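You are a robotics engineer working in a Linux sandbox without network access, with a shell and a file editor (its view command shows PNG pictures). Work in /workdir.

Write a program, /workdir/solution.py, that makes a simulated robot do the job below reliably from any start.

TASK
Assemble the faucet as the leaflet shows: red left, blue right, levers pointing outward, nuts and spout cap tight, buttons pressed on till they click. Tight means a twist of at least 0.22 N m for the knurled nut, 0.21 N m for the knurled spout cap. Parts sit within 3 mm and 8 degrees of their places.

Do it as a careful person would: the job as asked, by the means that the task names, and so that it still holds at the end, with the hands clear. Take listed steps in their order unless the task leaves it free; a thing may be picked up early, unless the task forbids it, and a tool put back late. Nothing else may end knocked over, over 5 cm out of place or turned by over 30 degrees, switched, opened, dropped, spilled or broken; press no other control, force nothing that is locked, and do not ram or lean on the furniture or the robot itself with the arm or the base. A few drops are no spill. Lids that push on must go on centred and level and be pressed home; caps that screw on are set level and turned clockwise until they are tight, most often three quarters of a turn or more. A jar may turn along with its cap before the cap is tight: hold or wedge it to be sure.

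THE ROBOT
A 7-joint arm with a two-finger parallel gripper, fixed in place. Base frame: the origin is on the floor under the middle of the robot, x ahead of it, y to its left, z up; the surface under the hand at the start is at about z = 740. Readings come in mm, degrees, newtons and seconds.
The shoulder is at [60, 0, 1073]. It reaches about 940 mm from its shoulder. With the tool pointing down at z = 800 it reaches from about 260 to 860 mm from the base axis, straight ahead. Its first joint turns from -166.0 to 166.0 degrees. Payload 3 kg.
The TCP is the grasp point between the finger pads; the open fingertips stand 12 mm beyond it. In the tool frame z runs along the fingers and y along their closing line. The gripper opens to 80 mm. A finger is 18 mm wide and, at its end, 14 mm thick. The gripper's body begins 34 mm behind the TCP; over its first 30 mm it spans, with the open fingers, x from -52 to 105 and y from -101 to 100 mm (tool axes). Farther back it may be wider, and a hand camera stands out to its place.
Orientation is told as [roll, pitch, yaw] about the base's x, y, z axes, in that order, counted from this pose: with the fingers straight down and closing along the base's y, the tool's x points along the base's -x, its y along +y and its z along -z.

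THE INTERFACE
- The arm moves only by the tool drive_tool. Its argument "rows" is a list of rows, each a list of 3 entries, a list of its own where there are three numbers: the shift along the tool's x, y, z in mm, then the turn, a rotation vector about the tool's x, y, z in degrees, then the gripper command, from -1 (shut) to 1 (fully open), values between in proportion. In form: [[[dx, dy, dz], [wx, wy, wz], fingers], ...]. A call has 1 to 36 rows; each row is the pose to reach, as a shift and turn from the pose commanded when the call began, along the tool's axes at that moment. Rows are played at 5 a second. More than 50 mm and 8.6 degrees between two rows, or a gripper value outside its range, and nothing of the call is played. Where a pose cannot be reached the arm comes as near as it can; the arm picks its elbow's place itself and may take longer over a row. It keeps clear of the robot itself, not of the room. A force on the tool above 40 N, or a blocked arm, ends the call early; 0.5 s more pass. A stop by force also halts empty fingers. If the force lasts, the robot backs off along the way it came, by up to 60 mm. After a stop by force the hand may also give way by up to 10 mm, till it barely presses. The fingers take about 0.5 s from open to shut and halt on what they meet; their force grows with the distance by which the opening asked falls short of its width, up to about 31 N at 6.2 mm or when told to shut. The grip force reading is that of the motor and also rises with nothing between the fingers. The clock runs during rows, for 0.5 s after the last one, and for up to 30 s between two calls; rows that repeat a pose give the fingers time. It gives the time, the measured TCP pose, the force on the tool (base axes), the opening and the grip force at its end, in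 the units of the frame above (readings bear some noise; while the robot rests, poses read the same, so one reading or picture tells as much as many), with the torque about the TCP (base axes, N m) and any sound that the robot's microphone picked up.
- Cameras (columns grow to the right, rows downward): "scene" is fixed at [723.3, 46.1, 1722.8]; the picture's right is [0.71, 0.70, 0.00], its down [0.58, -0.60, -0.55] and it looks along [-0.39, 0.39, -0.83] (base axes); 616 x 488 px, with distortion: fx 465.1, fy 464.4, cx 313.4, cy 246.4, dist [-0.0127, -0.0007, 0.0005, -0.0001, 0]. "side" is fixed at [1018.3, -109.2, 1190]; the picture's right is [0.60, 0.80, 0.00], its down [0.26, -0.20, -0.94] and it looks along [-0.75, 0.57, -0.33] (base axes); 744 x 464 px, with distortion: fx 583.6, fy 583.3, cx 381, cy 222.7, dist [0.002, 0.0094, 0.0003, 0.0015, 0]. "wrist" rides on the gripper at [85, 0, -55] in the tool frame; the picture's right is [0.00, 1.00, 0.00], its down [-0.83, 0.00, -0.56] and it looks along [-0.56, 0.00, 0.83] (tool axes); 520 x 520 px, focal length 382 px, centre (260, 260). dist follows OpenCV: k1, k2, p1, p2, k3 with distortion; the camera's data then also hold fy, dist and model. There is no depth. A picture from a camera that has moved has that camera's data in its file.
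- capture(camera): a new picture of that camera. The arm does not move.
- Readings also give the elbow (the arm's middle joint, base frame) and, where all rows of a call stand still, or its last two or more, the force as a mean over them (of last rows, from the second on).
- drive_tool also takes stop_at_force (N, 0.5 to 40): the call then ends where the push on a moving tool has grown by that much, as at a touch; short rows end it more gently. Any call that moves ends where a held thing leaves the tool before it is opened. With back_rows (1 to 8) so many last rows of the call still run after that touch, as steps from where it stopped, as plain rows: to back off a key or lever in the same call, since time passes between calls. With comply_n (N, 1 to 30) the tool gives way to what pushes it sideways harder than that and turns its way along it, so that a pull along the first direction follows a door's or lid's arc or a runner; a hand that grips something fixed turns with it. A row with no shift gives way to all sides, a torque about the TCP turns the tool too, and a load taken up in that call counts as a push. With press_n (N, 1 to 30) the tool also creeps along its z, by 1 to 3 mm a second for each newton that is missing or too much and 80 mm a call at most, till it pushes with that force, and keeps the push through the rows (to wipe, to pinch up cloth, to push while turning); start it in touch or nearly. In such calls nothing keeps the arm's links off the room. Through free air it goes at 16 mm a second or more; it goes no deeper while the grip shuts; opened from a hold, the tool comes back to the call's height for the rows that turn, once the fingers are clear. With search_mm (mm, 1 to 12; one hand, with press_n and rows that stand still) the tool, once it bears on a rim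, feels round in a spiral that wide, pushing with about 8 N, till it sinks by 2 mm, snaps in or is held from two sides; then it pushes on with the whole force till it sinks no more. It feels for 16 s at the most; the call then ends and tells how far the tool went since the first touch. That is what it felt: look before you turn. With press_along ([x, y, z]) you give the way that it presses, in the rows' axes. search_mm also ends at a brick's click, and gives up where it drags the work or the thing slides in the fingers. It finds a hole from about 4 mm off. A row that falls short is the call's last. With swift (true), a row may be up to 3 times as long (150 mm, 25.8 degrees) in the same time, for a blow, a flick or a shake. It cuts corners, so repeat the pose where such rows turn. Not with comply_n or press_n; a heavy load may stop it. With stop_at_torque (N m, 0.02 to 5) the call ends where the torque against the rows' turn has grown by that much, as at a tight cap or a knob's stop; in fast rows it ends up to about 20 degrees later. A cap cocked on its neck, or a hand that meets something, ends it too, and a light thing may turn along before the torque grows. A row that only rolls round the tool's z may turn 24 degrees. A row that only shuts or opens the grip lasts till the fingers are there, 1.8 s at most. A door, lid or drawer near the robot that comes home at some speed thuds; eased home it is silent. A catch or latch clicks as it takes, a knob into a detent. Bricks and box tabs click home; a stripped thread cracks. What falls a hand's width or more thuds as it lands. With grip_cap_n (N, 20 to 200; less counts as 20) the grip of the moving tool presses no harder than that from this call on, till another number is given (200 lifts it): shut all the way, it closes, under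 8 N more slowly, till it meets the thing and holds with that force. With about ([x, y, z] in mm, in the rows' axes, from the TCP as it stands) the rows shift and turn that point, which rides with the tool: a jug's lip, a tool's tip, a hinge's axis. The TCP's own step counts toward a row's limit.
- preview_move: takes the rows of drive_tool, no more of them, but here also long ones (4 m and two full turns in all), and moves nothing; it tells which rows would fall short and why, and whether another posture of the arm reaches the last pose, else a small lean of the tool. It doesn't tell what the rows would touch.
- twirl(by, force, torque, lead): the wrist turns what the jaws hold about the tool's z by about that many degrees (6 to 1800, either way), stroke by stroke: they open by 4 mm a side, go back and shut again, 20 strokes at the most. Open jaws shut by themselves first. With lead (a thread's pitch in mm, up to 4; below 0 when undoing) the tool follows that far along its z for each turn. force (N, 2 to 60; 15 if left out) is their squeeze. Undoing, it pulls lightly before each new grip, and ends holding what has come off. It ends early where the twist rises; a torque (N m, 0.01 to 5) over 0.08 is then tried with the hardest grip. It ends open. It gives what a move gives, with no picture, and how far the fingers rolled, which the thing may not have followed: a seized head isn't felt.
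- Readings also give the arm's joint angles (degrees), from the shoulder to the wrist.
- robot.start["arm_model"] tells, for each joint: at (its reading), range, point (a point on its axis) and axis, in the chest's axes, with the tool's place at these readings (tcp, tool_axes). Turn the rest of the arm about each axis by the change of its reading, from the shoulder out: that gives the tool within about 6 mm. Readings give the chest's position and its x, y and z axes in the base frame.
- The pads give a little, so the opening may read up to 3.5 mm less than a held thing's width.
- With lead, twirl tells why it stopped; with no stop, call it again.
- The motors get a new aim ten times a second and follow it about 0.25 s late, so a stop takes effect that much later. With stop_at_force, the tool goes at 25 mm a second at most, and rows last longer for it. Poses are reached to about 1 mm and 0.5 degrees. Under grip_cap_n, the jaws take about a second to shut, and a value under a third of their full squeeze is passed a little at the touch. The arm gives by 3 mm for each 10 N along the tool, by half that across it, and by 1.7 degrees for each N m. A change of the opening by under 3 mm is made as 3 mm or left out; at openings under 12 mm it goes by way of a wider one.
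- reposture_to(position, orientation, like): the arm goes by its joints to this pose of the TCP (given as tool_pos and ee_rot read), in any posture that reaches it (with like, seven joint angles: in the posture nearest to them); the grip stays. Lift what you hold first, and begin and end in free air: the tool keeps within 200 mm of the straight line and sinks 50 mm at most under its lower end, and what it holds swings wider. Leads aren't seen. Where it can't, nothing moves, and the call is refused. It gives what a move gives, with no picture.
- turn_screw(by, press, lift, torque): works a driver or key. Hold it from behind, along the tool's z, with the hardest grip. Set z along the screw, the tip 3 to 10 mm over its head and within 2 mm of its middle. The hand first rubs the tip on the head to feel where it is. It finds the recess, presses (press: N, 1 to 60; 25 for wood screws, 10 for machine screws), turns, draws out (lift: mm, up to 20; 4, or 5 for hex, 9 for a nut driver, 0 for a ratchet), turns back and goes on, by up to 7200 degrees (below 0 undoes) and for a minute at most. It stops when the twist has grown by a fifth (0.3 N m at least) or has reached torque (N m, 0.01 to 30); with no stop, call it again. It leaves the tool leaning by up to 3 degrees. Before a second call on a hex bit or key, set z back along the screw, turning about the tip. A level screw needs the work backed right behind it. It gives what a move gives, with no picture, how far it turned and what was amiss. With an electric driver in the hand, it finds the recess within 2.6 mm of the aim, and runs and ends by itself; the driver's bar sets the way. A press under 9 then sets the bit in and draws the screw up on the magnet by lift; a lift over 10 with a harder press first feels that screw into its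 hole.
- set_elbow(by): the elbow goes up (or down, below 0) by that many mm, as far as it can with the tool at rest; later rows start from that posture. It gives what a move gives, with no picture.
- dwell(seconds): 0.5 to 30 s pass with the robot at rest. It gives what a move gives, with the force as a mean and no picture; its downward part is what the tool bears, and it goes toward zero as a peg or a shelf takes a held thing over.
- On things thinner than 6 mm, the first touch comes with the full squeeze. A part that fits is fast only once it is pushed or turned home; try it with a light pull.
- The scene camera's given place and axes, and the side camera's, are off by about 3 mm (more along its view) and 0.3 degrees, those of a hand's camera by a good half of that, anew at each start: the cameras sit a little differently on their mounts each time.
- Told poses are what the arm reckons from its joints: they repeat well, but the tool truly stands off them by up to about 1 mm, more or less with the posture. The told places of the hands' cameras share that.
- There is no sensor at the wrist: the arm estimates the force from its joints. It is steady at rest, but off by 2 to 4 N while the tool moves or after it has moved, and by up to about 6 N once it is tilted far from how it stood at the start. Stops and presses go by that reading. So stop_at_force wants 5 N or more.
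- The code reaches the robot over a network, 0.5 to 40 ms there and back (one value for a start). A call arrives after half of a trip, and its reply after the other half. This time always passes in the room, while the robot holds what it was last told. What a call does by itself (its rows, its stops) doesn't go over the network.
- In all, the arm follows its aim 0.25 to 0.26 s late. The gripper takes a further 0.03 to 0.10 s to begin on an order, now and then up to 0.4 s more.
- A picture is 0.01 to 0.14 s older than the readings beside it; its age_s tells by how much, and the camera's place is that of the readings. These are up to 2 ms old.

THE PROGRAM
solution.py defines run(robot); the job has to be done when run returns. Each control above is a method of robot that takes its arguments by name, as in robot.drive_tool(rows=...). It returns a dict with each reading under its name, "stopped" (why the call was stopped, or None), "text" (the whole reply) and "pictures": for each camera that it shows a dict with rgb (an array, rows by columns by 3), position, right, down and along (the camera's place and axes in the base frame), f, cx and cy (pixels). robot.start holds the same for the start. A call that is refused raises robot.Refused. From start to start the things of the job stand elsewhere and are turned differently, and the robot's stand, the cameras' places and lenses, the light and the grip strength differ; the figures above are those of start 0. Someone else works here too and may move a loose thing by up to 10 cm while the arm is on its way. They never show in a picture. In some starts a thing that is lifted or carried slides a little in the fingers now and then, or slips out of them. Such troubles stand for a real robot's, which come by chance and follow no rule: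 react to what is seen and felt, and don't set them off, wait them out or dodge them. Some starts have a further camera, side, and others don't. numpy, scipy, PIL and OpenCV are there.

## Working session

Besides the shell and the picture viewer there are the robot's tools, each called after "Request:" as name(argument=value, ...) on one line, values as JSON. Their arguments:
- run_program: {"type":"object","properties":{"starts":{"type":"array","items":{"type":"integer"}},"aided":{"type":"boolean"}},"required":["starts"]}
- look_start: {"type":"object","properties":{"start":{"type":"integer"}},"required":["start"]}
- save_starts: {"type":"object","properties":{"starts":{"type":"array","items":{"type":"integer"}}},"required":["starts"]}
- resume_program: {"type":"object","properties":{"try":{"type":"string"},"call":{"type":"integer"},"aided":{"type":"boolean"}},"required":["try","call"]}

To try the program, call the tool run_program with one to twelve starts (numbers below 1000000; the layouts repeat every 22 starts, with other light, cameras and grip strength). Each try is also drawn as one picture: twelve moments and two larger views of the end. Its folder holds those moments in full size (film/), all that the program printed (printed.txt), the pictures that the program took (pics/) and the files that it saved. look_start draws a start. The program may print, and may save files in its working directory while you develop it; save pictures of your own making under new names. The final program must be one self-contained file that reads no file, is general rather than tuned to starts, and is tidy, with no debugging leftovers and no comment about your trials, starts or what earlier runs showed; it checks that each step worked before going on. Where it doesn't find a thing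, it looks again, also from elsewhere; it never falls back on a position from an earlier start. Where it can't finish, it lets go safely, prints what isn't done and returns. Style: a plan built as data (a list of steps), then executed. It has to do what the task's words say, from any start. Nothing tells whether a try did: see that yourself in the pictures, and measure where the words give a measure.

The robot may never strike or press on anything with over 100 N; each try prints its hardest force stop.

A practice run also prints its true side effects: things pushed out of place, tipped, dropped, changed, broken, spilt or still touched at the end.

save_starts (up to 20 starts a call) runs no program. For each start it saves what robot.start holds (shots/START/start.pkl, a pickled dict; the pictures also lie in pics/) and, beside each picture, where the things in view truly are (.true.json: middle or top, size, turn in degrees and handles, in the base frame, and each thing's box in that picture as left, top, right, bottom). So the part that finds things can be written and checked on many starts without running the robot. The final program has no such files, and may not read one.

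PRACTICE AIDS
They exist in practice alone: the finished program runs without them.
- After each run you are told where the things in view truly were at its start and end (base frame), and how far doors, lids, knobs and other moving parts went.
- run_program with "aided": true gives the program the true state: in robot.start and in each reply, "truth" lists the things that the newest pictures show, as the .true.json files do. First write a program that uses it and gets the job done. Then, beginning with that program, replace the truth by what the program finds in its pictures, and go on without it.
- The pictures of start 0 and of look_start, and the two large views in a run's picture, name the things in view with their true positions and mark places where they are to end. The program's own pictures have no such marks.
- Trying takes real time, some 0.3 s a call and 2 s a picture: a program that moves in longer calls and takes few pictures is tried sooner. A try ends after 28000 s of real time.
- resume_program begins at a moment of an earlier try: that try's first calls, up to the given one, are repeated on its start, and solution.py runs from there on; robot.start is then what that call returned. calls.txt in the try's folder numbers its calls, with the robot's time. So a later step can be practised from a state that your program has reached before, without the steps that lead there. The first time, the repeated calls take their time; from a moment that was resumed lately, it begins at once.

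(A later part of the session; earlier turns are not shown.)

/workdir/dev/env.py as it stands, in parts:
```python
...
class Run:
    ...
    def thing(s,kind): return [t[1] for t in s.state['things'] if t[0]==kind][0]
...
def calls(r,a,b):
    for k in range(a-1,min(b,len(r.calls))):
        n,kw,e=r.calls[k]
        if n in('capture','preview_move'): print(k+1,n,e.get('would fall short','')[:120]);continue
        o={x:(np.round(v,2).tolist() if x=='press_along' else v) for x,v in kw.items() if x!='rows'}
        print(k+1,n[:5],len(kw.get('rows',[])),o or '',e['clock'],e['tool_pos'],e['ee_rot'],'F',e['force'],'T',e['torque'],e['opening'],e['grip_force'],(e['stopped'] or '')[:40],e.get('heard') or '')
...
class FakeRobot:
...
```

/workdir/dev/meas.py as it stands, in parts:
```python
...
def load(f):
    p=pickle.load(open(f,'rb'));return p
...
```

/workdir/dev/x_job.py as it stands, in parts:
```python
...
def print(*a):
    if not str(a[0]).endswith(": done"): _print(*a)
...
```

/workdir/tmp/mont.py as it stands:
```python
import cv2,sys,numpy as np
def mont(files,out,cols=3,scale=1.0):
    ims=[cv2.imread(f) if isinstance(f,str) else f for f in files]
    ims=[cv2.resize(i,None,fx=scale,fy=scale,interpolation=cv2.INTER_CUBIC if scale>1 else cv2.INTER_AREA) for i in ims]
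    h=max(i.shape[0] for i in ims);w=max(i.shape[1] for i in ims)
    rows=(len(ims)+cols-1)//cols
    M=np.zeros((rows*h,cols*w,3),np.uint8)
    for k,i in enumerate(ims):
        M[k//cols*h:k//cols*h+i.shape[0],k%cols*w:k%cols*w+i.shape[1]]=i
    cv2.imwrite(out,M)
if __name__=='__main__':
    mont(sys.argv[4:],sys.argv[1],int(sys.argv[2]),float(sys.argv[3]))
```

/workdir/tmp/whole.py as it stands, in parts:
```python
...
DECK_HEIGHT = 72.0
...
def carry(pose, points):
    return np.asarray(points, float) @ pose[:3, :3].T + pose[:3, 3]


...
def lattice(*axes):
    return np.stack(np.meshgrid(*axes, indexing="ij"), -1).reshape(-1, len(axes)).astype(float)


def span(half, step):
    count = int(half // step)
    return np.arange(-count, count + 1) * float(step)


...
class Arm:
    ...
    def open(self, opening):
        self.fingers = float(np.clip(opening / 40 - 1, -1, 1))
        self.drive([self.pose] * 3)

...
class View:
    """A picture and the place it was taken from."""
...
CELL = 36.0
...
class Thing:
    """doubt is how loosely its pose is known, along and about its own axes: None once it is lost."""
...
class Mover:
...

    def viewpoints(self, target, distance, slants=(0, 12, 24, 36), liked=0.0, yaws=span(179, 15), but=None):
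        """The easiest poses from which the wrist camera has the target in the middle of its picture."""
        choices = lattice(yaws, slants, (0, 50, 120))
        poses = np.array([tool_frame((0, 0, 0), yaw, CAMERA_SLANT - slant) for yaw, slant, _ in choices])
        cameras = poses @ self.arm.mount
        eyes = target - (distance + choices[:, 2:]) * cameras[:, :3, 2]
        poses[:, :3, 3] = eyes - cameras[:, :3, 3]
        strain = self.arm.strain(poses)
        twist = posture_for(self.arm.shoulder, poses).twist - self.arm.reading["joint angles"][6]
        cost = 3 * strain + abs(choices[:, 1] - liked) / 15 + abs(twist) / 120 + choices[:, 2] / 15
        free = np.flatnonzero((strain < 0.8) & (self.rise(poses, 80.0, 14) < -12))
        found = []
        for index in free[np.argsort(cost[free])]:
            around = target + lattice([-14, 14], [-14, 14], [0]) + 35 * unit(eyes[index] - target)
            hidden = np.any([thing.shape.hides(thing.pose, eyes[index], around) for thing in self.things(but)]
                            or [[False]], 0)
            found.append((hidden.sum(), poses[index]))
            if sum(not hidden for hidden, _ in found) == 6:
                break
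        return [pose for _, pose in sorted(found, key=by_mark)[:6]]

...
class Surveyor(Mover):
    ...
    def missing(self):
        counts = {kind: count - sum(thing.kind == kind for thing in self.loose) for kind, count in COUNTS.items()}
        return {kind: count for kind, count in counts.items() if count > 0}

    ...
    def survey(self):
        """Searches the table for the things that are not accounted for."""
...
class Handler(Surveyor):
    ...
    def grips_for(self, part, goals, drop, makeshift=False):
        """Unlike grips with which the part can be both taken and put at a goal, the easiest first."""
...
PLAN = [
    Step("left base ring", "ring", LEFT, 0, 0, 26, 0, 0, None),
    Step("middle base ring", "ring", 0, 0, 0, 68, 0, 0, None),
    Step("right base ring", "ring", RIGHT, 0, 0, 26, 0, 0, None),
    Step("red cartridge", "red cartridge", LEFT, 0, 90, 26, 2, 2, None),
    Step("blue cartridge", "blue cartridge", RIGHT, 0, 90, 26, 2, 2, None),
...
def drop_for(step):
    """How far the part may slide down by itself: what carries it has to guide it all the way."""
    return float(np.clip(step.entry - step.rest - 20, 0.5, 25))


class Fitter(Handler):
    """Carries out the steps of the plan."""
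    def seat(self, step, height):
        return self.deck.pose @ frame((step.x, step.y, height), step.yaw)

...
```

View /workdir/tmp/a.png

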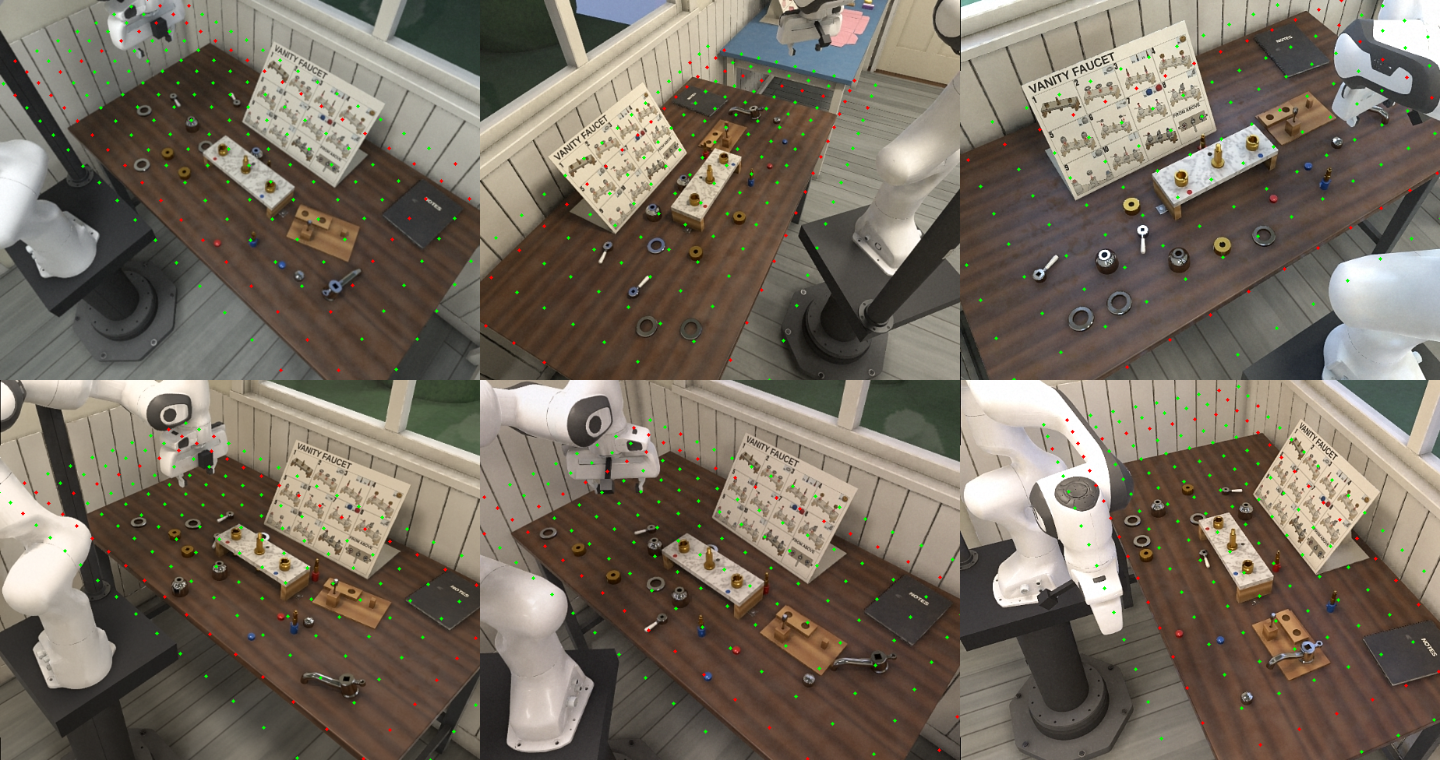

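```bash
cd /workdir/dev; export OMP_NUM_THREADS=1; cat > t_mem.py <<'E'
from env import *
import resource
def rss(): return resource.getrusage(resource.RUSAGE_SELF).ru_maxrss//1024
print('base',rss())
P=pickle.load(open('/workdir/tmp/survey30.pkl','rb'));print('log',rss())
j=Fitter(FakeRobot(P['start']));j.arm.mount=P['mount'];j.deck=Thing('deck',P['deck']);j.leaflet=Thing('leaflet',P['leaflet'])
views=[View(dict(p,rgb=cv2.imdecode(p['rgb'],1)),tool,P['mount'],80) for p,tool in P['views']];t=time.time()
j.overviews=lambda: iter([(views,carry(j.deck.pose, lattice(span(650, CELL), span(360, CELL), [-DECK_HEIGHT])))])
j.look=lambda *a,**k:[]
j.survey();print('survey',len(views),rss(),round(time.time()-t),j.missing())
print([(t.kind,t.middle.round(1).tolist()) for t in j.loose])
for t in j.loose[:6]: j.viewpoints(t.middle,170,slants=(0,12,24,36,48),but=t)
print('viewpoints',rss())
for s in PLAN[::3]:
    p=[t for t in j.loose if t.kind==s.kind][:1]
    if p: j.grips_for(p[0],[j.seat(s,s.rest)],drop_for(s))
print('grips',rss())
E
cat > q.py <<'E'
from env import *
r=Run('023_start30');n=r.L['survey']
print(n,[v[0] for v in r.L['views'][:n]])
pickle.dump(dict(start=r.L['start'],mount=r.mount,deck=r.thing('deck'),leaflet=r.thing('leaflet'),views=[(r.calls[i][2]['pic'],tool) for i,tool,op in r.L['views'][n-12:n]]),open('/workdir/tmp/survey30.pkl','wb'))
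ks=[k for k,v in r.L['states'].items() if v[0] in('left nut','right nut','left lever','right lever')];print(ks)
calls(r,ks[0]+20,ks[0]+48)
E
python3 q.py | cut -c1-190; python3 t_mem.py
```

```text
21 [3, 8, 12, 16, 20, 24, 28, 32, 36, 40, 44, 48, 52, 56, 60, 64, 68, 72, 76, 80, 84]
[235, 398, 581, 638]
255 drive 2  341.5 [377.2, 520.5, 920.1] [-0.2, 9.7, -15.1] F [-0.8, 1.0, -1.0] T [-0.22, -0.03, 0.07] 39.7 39.1  
256 drive 2  342.4 [376.3, 520.8, 919.6] [-0.2, 10.2, -15.0] F [-0.1, 0.0, -0.9] T [-0.02, -0.05, 0.03] 39.7 38.8  
257 drive 21 {'stop_at_force': 7} 347.1 [377.5, 520.4, 858.7] [0.0, 9.9, -15.0] F [0.1, 1.3, -0.1] T [-0.11, 0.02, 0.2] 39.7 39.2  
258 drive 3  348.2 [377.5, 520.4, 858.7] [0.0, 9.9, -15.0] F [0.3, 1.3, 0.3] T [-0.11, 0.03, 0.19] 49.6 0.1  
259 drive 3  349.3 [376.9, 520.3, 898.3] [0.2, 9.8, -14.9] F [-1.0, 1.0, -0.6] T [-0.08, 0.0, -0.07] 49.6 0.0  
260 drive 3  350.6 [376.9, 520.4, 898.3] [0.2, 9.8, -14.9] F [-0.9, 1.0, -0.8] T [-0.08, 0.01, -0.07] 53.8 0.1  
261 preview_move row 24, 25, 26, 27, 28, 29 (row 24: joint 7 at its end (1 is at the shoulder); short by 0.0 mm and 73.0 degrees; another
262 preview_move row 24, 25, 26, 27, 28, 29 (row 24: joint 7 at its end (1 is at the shoulder); short by 1.0 mm and 76.0 degrees; another
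263 preview_move row 23, 24, 25, 26, 27, 28, 29, 30 (row 23: joint 7 at its end (1 is at the shoulder); short by 2.0 mm and 75.0 degrees;
264 preview_move row 23, 24, 25, 26, 27, 28, 29, 30 (row 23: joint 7 at its end (1 is at the shoulder); short by 1.0 mm and 80.0 degrees;
265 preview_move row 25, 26, 27, 28, 29, 30 (row 25: joint 7 at its end (1 is at the shoulder); short by 0.0 mm and 73.0 degrees; another
266 preview_move row 25, 26, 27, 28, 29, 30 (row 25: joint 7 at its end (1 is at the shoulder); short by 1.0 mm and 76.0 degrees; another
267 preview_move row 25, 26, 27, 28 (row 25: joint 7 at its end (1 is at the shoulder); short by 0.0 mm and 70.0 degrees; another posture
268 preview_move row 25, 26, 27, 28 (row 25: joint 7 at its end (1 is at the shoulder); short by 1.0 mm and 70.0 degrees; another posture
269 preview_move row 26, 27, 28, 29 (row 26: joint 7 at its end (1 is at the shoulder); short by 0.0 mm and 70.0 degrees; another posture
270 preview_move row 26, 27, 28, 29 (row 26: joint 7 at its end (1 is at the shoulder); short by 1.0 mm and 70.0 degrees; another posture
271 preview_move row 24, 25, 26, 27, 28, 29, 30, 31 (row 24: joint 7 at its end (1 is at the shoulder); short by 2.0 mm and 75.0 degrees;
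272 preview_move row 24, 25, 26, 27, 28, 29, 30, 31 (row 24: joint 7 at its end (1 is at the shoulder); short by 1.0 mm and 80.0 degrees;
273 drive 7  352.7 [376.6, 521.1, 1121.0] [0.2, 9.8, -14.9] F [0.7, 1.8, -0.9] T [-0.1, -0.01, 0.14] 53.8 0.1  
274 repos 0 {'position': [299.0404275790913, 393.01357989617253, 1122.9], 'orientation': [np.float64(0.0), np.float64(0.0), np.float64(58.69101476129934)], 'like': [58.69101476129934, -10, 0
275 preview_move 
276 drive 22  360.4 [372.4, 514.7, 920.2] [0.5, 42.9, 174.6] F [1.7, 0.8, -1.4] T [0.35, 0.13, 0.01] 53.8 0.1  
277 drive 3  362.3 [378.3, 521.2, 887.8] [-0.6, 45.1, 179.4] F [1.2, 0.1, -1.4] T [0.29, 0.2, 0.06] 53.8 0.2  
278 drive 12 {'stop_at_force': 8} 365.9 [375.9, 521.5, 842.6] [0.0, 44.9, 179.9] F [0.5, 0.5, -1.2] T [0.32, 0.02, 0.07] 53.8 0.2  
279 drive 2  366.8 [377.1, 520.4, 842.0] [0.1, 44.9, -179.6] F [0.6, 1.2, -1.6] T [0.28, 0.0, -0.04] 53.8 0.1  
280 drive 3  368.1 [377.0, 520.5, 842.1] [0.1, 44.9, -179.6] F [0.4, 1.1, -1.7] T [0.26, -0.02, -0.07] 40.3 39.0  
281 drive 22 {'stop_at_torque': 0.3} 373.5 [376.7, 520.5, 841.8] [0.2, 45.2, 99.8] F [0.4, -0.7, -0.6] T [0.08, 0.38, 0.26] 40.3 38.6 stopped in row 18: the torque grew by th 
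282 drive 2  374.4 [376.7, 520.5, 841.7] [0.2, 45.1, 95.2] F [-1.3, 1.4, -2.1] T [-0.03, 0.21, 0.36] 40.3 38.8  
283 drive 3  375.5 [376.7, 520.5, 841.8] [0.2, 45.1, 95.2] F [-0.4, 1.4, -2.1] T [-0.01, 0.21, 0.38] 54.4 0.1  
base 79
log 84
survey 12 687 63 {}
[('nut', [390.5, 678.0, 749.2]), ('nut', [243.8, 553.3, 749.5]), ('ring', [178.4, 778.5, 743.9]), ('ring', [179.7, 434.7, 743.9]), ('ring', [273.2, 463.3, 743.9]), ('bell', [90.6, 603.0, 762.9]), ('bell', [50.2, 521.1, 762.8]), ('red cartridge', [769.9, 340.5, 778.7]), ('blue cartridge', [329.8, 248.8, 780.2]), ('red button', [367.7, 326.0, 745.3]), ('blue button', [490.9, 152.8, 745.2]), ('spout', [728.3, 26.4, 763.0]), ('lever', [63.9, 755.3, 748.3]), ('lever', [526.5, 567.5, 748.3]), ('cap', [631.4, 105.8, 749.2]), ('tray', [685.5, 239.7, 761.7]), ('rod', [764.5, 9.9, 789.2])]
viewpoints 687
grips 818
```

```bash
cd /workdir; ls; wc -l src/* dev/*.py; cat src/a_base.py src/b_hand.py src/c_view.py
```

```text
dev
pics
runs
shots
solution.py
src
start0
tmp
   116 src/a_base.py
   186 src/b_hand.py
   112 src/c_view.py
   194 src/d_shapes.py
   134 src/e_match.py
   208 src/e_parts.py
    73 src/f_room.py
   126 src/g_move.py
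   155 src/h_survey.py
    99 src/i_grasp.py
   196 src/j_handle.py
   247 src/k_job.py
    11 src/l_run.py
     4 dev/build.py
    33 dev/efit.py
    76 dev/env.py
    74 dev/lib0.py
    60 dev/meas.py
     6 dev/q.py
     4 dev/sub.py
    27 dev/t_acc.py
    23 dev/t_detect.py
    18 dev/t_drop.py
    19 dev/t_feas.py
    26 dev/t_feas2.py
    18 dev/t_grasp.py
    17 dev/t_mem.py
    25 dev/t_seat.py
    86 dev/tail.py
     8 dev/truth.py
    37 dev/x_drop.py
    14 dev/x_job.py
    29 dev/x_nut.py
    14 dev/x_resume.py
     8 dev/x_survey.py
  2483 total
"""Assembles the vanity faucet in the order of its leaflet.

Lengths are in mm, angles in degrees. A pose is a 4 x 4 matrix in the base frame. The deck's frame
has its origin at the foot of the middle shank, x towards the blue valve, y towards the leaflet. A
part's frame has its origin in the middle of its underside, z along its bore, and x along its lever,
keys or tube.
"""
from collections import namedtuple
from functools import cached_property, lru_cache

import cv2
import numpy as np
from scipy.ndimage import maximum_filter1d
from scipy.spatial import ConvexHull
from scipy.spatial.transform import Rotation

UP = np.array([0.0, 0.0, 1.0])
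TABLE_Z = 740.0
DECK_HEIGHT = 72.0
VALVE_X = 102.0


class Trouble(Exception):
    """One attempt at a step went wrong."""


# ------------------------------------------------------------------------------------ geometry

def unit(v):
    v = np.asarray(v, float)
    return v / (np.linalg.norm(v, axis=-1, keepdims=True) + 1e-12)


def ramp(value, low, high):
    return np.clip((value - low) / (high - low), 0, 1)


def wrap(angle, middle=0.0):
    return (angle - middle + 180.0) % 360.0 - 180.0 + middle


def bearing(v):
    return np.degrees(np.arctan2(v[1], v[0]))


def towards(angle):
    return np.array([np.cos(np.radians(angle)), np.sin(np.radians(angle)), 0.0])


def frame(origin=(0, 0, 0), yaw=0.0, pitch=0.0, roll=0.0):
    pose = np.eye(4)
    pose[:3, :3] = Rotation.from_euler("ZYX", [yaw, pitch, roll], degrees=True).as_matrix()
    pose[:3, 3] = origin
    return pose


FINGERS_DOWN = np.diag([-1.0, 1.0, -1.0, 1.0])


def tool_frame(origin, yaw, pitch=0.0, roll=0.0):
    """With a pitch above zero the hand leans towards its yaw and the camera rises over the TCP."""
    return frame(origin, yaw, pitch, roll) @ FINGERS_DOWN


def tool_angles(pose):
    return Rotation.from_matrix((pose @ FINGERS_DOWN)[:3, :3]).as_euler("ZYX", degrees=True)


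def inverse(pose):
    result = np.eye(4)
    result[:3, :3] = pose[:3, :3].T
    result[:3, 3] = -pose[:3, :3].T @ pose[:3, 3]
    return result


def carry(pose, points):
    return np.asarray(points, float) @ pose[:3, :3].T + pose[:3, 3]


def shifted(pose, shift):
    result = pose.copy()
    result[:3, 3] += shift
    return result


def turned(pose, rotvec, about):
    motion = np.eye(4)
    motion[:3, :3] = Rotation.from_rotvec(rotvec, degrees=True).as_matrix()
    motion[:3, 3] = about - motion[:3, :3] @ about
    return motion @ pose


def nudged(pose, twist):
    motion = np.eye(4)
    motion[:3, :3] = Rotation.from_rotvec(twist[3:], degrees=True).as_matrix()
    motion[:3, 3] = twist[:3]
    return pose @ motion


def difference(start, end):
    """Shift and rotation vector from one pose to another, in the axes of the first."""
    step = inverse(start) @ end
    return step[:3, 3], Rotation.from_matrix(step[:3, :3]).as_rotvec(degrees=True)


def tilt_of(pose):
    return np.degrees(np.arccos(np.clip(pose[2, 2], -1, 1)))


def lattice(*axes):
    return np.stack(np.meshgrid(*axes, indexing="ij"), -1).reshape(-1, len(axes)).astype(float)


def span(half, step):
    count = int(half // step)
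    return np.arange(-count, count + 1) * float(step)
# ------------------------------------------------------------------------------- hand and arm

CAMERA_MOUNT = np.array([[0.0, -0.82708, -0.56208, 85.0],
                         [1.0, 0.0, 0.0, 0.0],
                         [0.0, -0.56208, 0.82708, -55.0],
                         [0.0, 0.0, 0.0, 1.0]])
CAMERA_SLANT = 34.2
FINGER_TIP = 12.0
PALM = 34.5
BODY_BOXES = [((-21, 21), (-96, 96), (-42, -PALM)), ((-27, 27), (-102, 102), (-62, -42)),
              ((-33, 33), (-104, 104), (-104, -62)), ((-53, -30), (-19, 19), (-86, -43)),
              ((72, 115), (-17, 17), (-90, -48)), ((30, 80), (-8, 8), (-104, -68)),
              ((-52, 52), (-52, 52), (-240, -104))]


def finger_boxes(opening):
    """Each box is its ranges along the tool's x, y and z."""
    half = opening / 2
    boxes = [((-9, 9), (half, half + 14.5), (-7, FINGER_TIP)),
             ((-10, 10), (half + 7, half + 21), (-17, -7)),
             ((-11, 11), (half + 10, half + 27), (-PALM, -17))]
    return boxes + [(x, (-y[1], -y[0]), z) for x, y, z in boxes]


def box_skin(boxes, step):
    skins = []
    for box in boxes:
        points = lattice(*[np.linspace(a, b, int(np.ceil((b - a) / step)) + 1) for a, b in box])
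        low, high = np.array(box, float).T
        skins.append(points[((points == low) | (points == high)).any(1)])
    return np.vstack(skins)


BODY_SKIN = np.vstack([box_skin(BODY_BOXES[:1], 7), box_skin(BODY_BOXES[1:-1], 11),
                       box_skin(BODY_BOXES[-1:], 26)])
LINK_SKIN = 55 * np.vstack([-UP, *[np.cos(dip) * towards(angle) - np.sin(dip) * UP
                                   for dip in (0, np.pi / 4) for angle in range(0, 360, 45)]])
UPPER_ARM, FOREARM, FOREARM_KINK, WRIST_OFFSET, HAND_LENGTH = 326.6, 392.8, 12.1, 88.0, 207.0

MAST = np.array([-160.0, 170.0])
FELL_SHORT = "it fell short of its aim"

Posture = namedtuple("Posture", "wrist forearm hinge stretch roll bend twist")


@lru_cache(maxsize=None)
def finger_skin(opening, step=5.0):
    return box_skin(finger_boxes(opening), step)


def riding(poses, points):
    return points @ poses[:, :3, :3].transpose(0, 2, 1) + poses[:, None, :3, 3]


def posture_for(shoulder, poses):
    """How the arm stands, with its elbow up, at each of the poses."""
    def dot(a, b):
        return (a * b).sum(-1)

    def square_to(v, axis):
        return unit(v - dot(v, axis)[:, None] * axis)

    along = poses[:, :3, 2]
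    flange = poses[:, :3, 3] - HAND_LENGTH * along
    offset = square_to(unit((flange - shoulder) * [1, 1, 0]) + 0.3 * UP, along)
    for _ in range(6):
        wrist = flange - WRIST_OFFSET * offset
        stretch, line = np.linalg.norm(wrist - shoulder, axis=1), unit(wrist - shoulder)
        cosine = (stretch ** 2 + FOREARM ** 2 - UPPER_ARM ** 2) / (2 * stretch * FOREARM)
        dip = np.arccos(np.clip(cosine, -1, 1))[:, None] + np.radians(FOREARM_KINK)
        forearm = np.cos(dip) * line - np.sin(dip) * square_to(UP, line)
        offset = square_to(forearm, along)
    hinge = unit(np.cross(forearm, along))
    roll = np.arccos(np.clip(dot(hinge, unit(np.cross(UP, line))), -1, 1))
    bend = np.arccos(np.clip(dot(forearm, along), -1, 1))
    twist = np.arctan2(dot(offset, poses[:, :3, 1]), -dot(offset, poses[:, :3, 0]))
    return Posture(wrist, forearm, hinge, stretch, np.degrees(roll), np.degrees(bend),
                   wrap(np.degrees(twist), -45))


def line_between(start, end, step, turn=7.5):
    shift, rotvec = difference(start, end)
    count = max(1, int(np.ceil(np.linalg.norm(shift) / step)), int(np.ceil(np.linalg.norm(rotvec) / turn)))
    return [nudged(start, np.append(shift, rotvec) * k / count) for k in range(1, count + 1)]


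class Arm:
    """The robot's controls, in poses of the base frame."""

    def __init__(self, robot):
        self.robot, self.reading = robot, robot.start
        self.shoulder = np.add(robot.start["chest position"], robot.start["arm_model"]["point"][1])
        self.mount, self.heard = CAMERA_MOUNT, ""
        self.fingers = min(self.opening / 40 - 1, 1.0)

    @property
    def pose(self):
        roll, pitch, yaw = self.reading["ee_rot"]
        return tool_frame(self.reading["tool_pos"], yaw, pitch, roll)

    @property
    def opening(self):
        return self.reading["opening"]

    def strain(self, poses):
        """0 where the arm is at ease, 1 or more at the end of its reach or of a joint's range."""
        arm = posture_for(self.shoulder, poses)
        return (np.maximum((arm.stretch - 620) / 94, 0) ** 4 + np.maximum(arm.stretch - 714, 0) / 5
                + np.maximum((330 - arm.stretch) / 90, 0) ** 2
                + np.maximum((40 - arm.bend) / 28, 0) ** 2 + np.maximum((arm.roll - 50) / 60, 0) ** 2
                + np.maximum((abs(arm.twist + 45) - 115) / 42, 0) ** 2
                + np.maximum((290 - np.linalg.norm(arm.wrist[:, :2] - MAST, axis=1)) / 110, 0) ** 2)

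    def link_points(self, poses):
        """Points on the undersides of balls that cover the wrist and the forearm."""
        arm = posture_for(self.shoulder, poses)
        return np.concatenate([(arm.wrist + side * arm.hinge - back * arm.forearm)[:, None] + LINK_SKIN
                               for back, sides in ((0, 80), (60, 70), (120, 45), (180, 20), (240, 10))
                               for side in (-sides, 0, sides)], 1)

    def rows(self, path):
        here = self.pose
        return [[*(part.tolist() for part in difference(here, pose)), self.fingers] for pose in path]

    def drive(self, path, **options):
        self.reading = self.robot.drive_tool(rows=self.rows(path), **options)
        self.heard += str(self.reading.get("heard") or "")
        return self.reading["stopped"]

    def can_follow(self, path):
        picked = np.unique(np.linspace(0, len(path) - 1, 36).round().astype(int))
        try:
            return "would fall short" not in self.robot.preview_move(rows=self.rows([path[k] for k in picked]))
        except self.robot.Refused:
            return False

    def follow(self, waypoints, step=45.0, turn=7.5, **options):
        """Goes through the waypoints. Tells why it was stopped, or None."""
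        path = [self.pose]
        for waypoint in waypoints:
            path += line_between(path[-1], waypoint, step, turn)
        for first in range(1, len(path), 22):
            shift, rotvec = difference(self.pose, path[first - 1])
            if np.linalg.norm(shift) > 4.5 or np.linalg.norm(rotvec) > 1.0 + 7.5 - turn:
                return FELL_SHORT
            if self.drive(path[first:first + 22], **options):
                return self.reading["stopped"]
        shift, rotvec = difference(self.pose, path[-1])
        return FELL_SHORT if np.linalg.norm(shift) > 5 or np.linalg.norm(rotvec) > 2.5 else None

    def settle(self, pose, within=0.5):
        for _ in range(4):
            shift, rotvec = difference(self.pose, pose)
            if np.linalg.norm(shift) < within and np.linalg.norm(rotvec) < 0.6:
                return
            self.follow([pose, pose])

    def reposture(self, pose, like):
        yaw, pitch, roll = tool_angles(pose)
        try:
            self.reading = self.robot.reposture_to(position=pose[:3, 3].tolist(), orientation=[roll, pitch, yaw],
                                                   like=like)
        except self.robot.Refused:
            return FELL_SHORT
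        return self.reading["stopped"]

    def open(self, opening):
        self.fingers = float(np.clip(opening / 40 - 1, -1, 1))
        self.drive([self.pose] * 3)

    def photograph(self):
        self.reading = self.robot.dwell(seconds=0.5)
        picture = self.robot.capture(camera="wrist")["pictures"]["wrist"]
        return View(picture, self.pose, self.mount, self.opening)

    def fixed_view(self):
        return View(self.robot.capture(camera="scene")["pictures"]["scene"])

    def push(self, force, path=None, **options):
        """Presses straight down."""
        return self.drive(path or [self.pose] * 8, press_n=force, press_along=(-self.pose[2, :3]).tolist(), **options)

    def twirl(self, **options):
        self.reading = self.robot.twirl(**options)
        self.fingers = min(self.opening / 40 - 1, 1.0)
        return self.reading["stopped"]
# ------------------------------------------------------------------------------------ pictures

def sample(image, uv):
    """Bilinear look-up at pixel positions of any shape."""
    flat = uv.reshape(-1, 2).astype(np.float32)
    flat = np.vstack([flat, np.zeros((-len(flat) % 1024, 2), np.float32)]).reshape(-1, 1024, 2)
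    values = cv2.remap(image, flat, None, cv2.INTER_LINEAR).reshape((-1,) + image.shape[2:])
    return values[:uv.size // 2].reshape(uv.shape[:-1] + image.shape[2:])


def edge_field(image, softness=0.035):
    """Direction of the edge at each pixel as a doubled-angle vector, of length 1 at a clear edge."""
    gx = cv2.Sobel(image, cv2.CV_32F, 1, 0, scale=1 / 8)
    gy = cv2.Sobel(image, cv2.CV_32F, 0, 1, scale=1 / 8)
    xx, yy, xy = (gx * gx).mean(-1), (gy * gy).mean(-1), (gx * gy).mean(-1)
    return np.dstack([xx - yy, 2 * xy]) / (xx + yy + softness ** 2)[..., None]


class View:
    """A picture and the place it was taken from."""

    def __init__(self, picture, tool=None, mount=None, opening=80.0):
        self.picture, self.rgb = picture, np.asarray(picture["rgb"], np.uint8)
        self.focal = np.array([picture["f"], picture.get("fy", picture["f"])])
        self.centre = np.array([picture["cx"], picture["cy"]])
        self.tool, self.opening, self.covers = tool, opening, []
        if tool is None:
            self.pose = np.eye(4)
            self.pose[:3] = np.array([picture[k] for k in ("right", "down", "along", "position")]).T
        else:
            self.pose = tool @ mount

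    @property
    def eye(self):
        return self.pose[:3, 3]

    def without(self, covers):
        """The same view, blind wherever one of these convex sets of points shows."""
        view = View(self.picture, self.tool, self.tool is not None and inverse(self.tool) @ self.pose, self.opening)
        view.covers = list(covers)
        return view

    def project(self, points):
        local = (points - self.eye) @ self.pose[:3, :3]
        return self.centre + self.focal * local[..., :2] / np.maximum(local[..., 2:], 1.0)

    def pixels(self, points):
        return np.clip(self.project(points), -3e4, 3e4).round().astype(np.int32)

    def on_plane(self, uv, z):
        flat = (np.asarray(uv, float) - self.centre) / self.focal
        ray = np.concatenate([flat, np.ones(flat.shape[:-1] + (1,))], -1) @ self.pose[:3, :3].T
        return self.eye + ray * (z - self.eye[2]) / np.minimum(ray[..., 2:], -1e-3)

    def pixel_size(self, point):
        return max((point - self.eye) @ self.pose[:3, 2], 1.0) / self.focal[0]

    def shows(self, points):
        return sample(self.unhidden, self.project(points)) > 0.99

    @cached_property
    def unhidden(self):
        """1 where the picture shows the room, 0 on the fingers and at its border."""
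        mask = np.zeros(self.rgb.shape[:2], np.uint8)
        mask[3:-3, 3:-3] = 1
        fingers = [] if self.tool is None else finger_boxes(self.opening)
        for corners in [carry(self.tool, lattice(*box)) for box in fingers] + self.covers:
            cv2.fillConvexPoly(mask, cv2.convexHull(self.pixels(corners)), 0)
        return cv2.erode(mask, np.ones((5, 5), np.uint8)).astype(np.float32)

    @cached_property
    def smooth(self):
        return cv2.GaussianBlur(self.rgb.astype(np.float32), (0, 0), 0.7)

    def masked(self, layers):
        """The layers where the room shows, and as a last layer where that is."""
        return np.dstack([layers, np.ones_like(self.unhidden)]) * self.unhidden[..., None]

    @cached_property
    def edges(self):
        return self.masked(edge_field(np.log(self.smooth + 20)))

    @cached_property
    def edges_by_roughness(self):
        return [self.edges, *[cv2.GaussianBlur(self.edges, (0, 0), blur) for blur in (1.0, 2.2)]]

    @cached_property
    def strong_edges(self):
        """Near 1 at edges that are much stronger than wood grain."""
        return np.linalg.norm(edge_field(np.log(self.smooth + 20), 0.08), axis=-1) * self.unhidden

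    @cached_property
    def busy(self):
        return cv2.blur(self.strong_edges, (21, 21))

    @cached_property
    def colours(self):
        """How much each pixel looks like each material, from 0 to 1."""
        red, green, blue = np.moveaxis(np.log(self.smooth + 8), -1, 0)
        warm, yellow = red - green, green - blue
        maps = {"red": ramp(warm - yellow, 0.35, 0.65) * ramp(warm, 0.5, 0.7),
                "blue": ramp(blue - red, 0.35, 0.65),
                "brass": ramp(yellow - warm, 0.15, 0.35) * ramp(yellow, 0.35, 0.55),
                "pale": ramp(-abs(red - blue), -0.5, -0.3) * ramp(self.smooth.min(-1), 60, 100)}
        return {name: self.masked(layer) for name, layer in maps.items()}

    def blobs(self, colour, smallest=3):
        """Middles and areas, in pixels, of the patches of one colour."""
        mask = (self.colours[colour][..., 0] > 0.5).astype(np.uint8)
        _, _, stats, middles = cv2.connectedComponentsWithStats(mask)
        keep = stats[1:, cv2.CC_STAT_AREA] >= smallest
        return middles[1:][keep], stats[1:, cv2.CC_STAT_AREA][keep]
```

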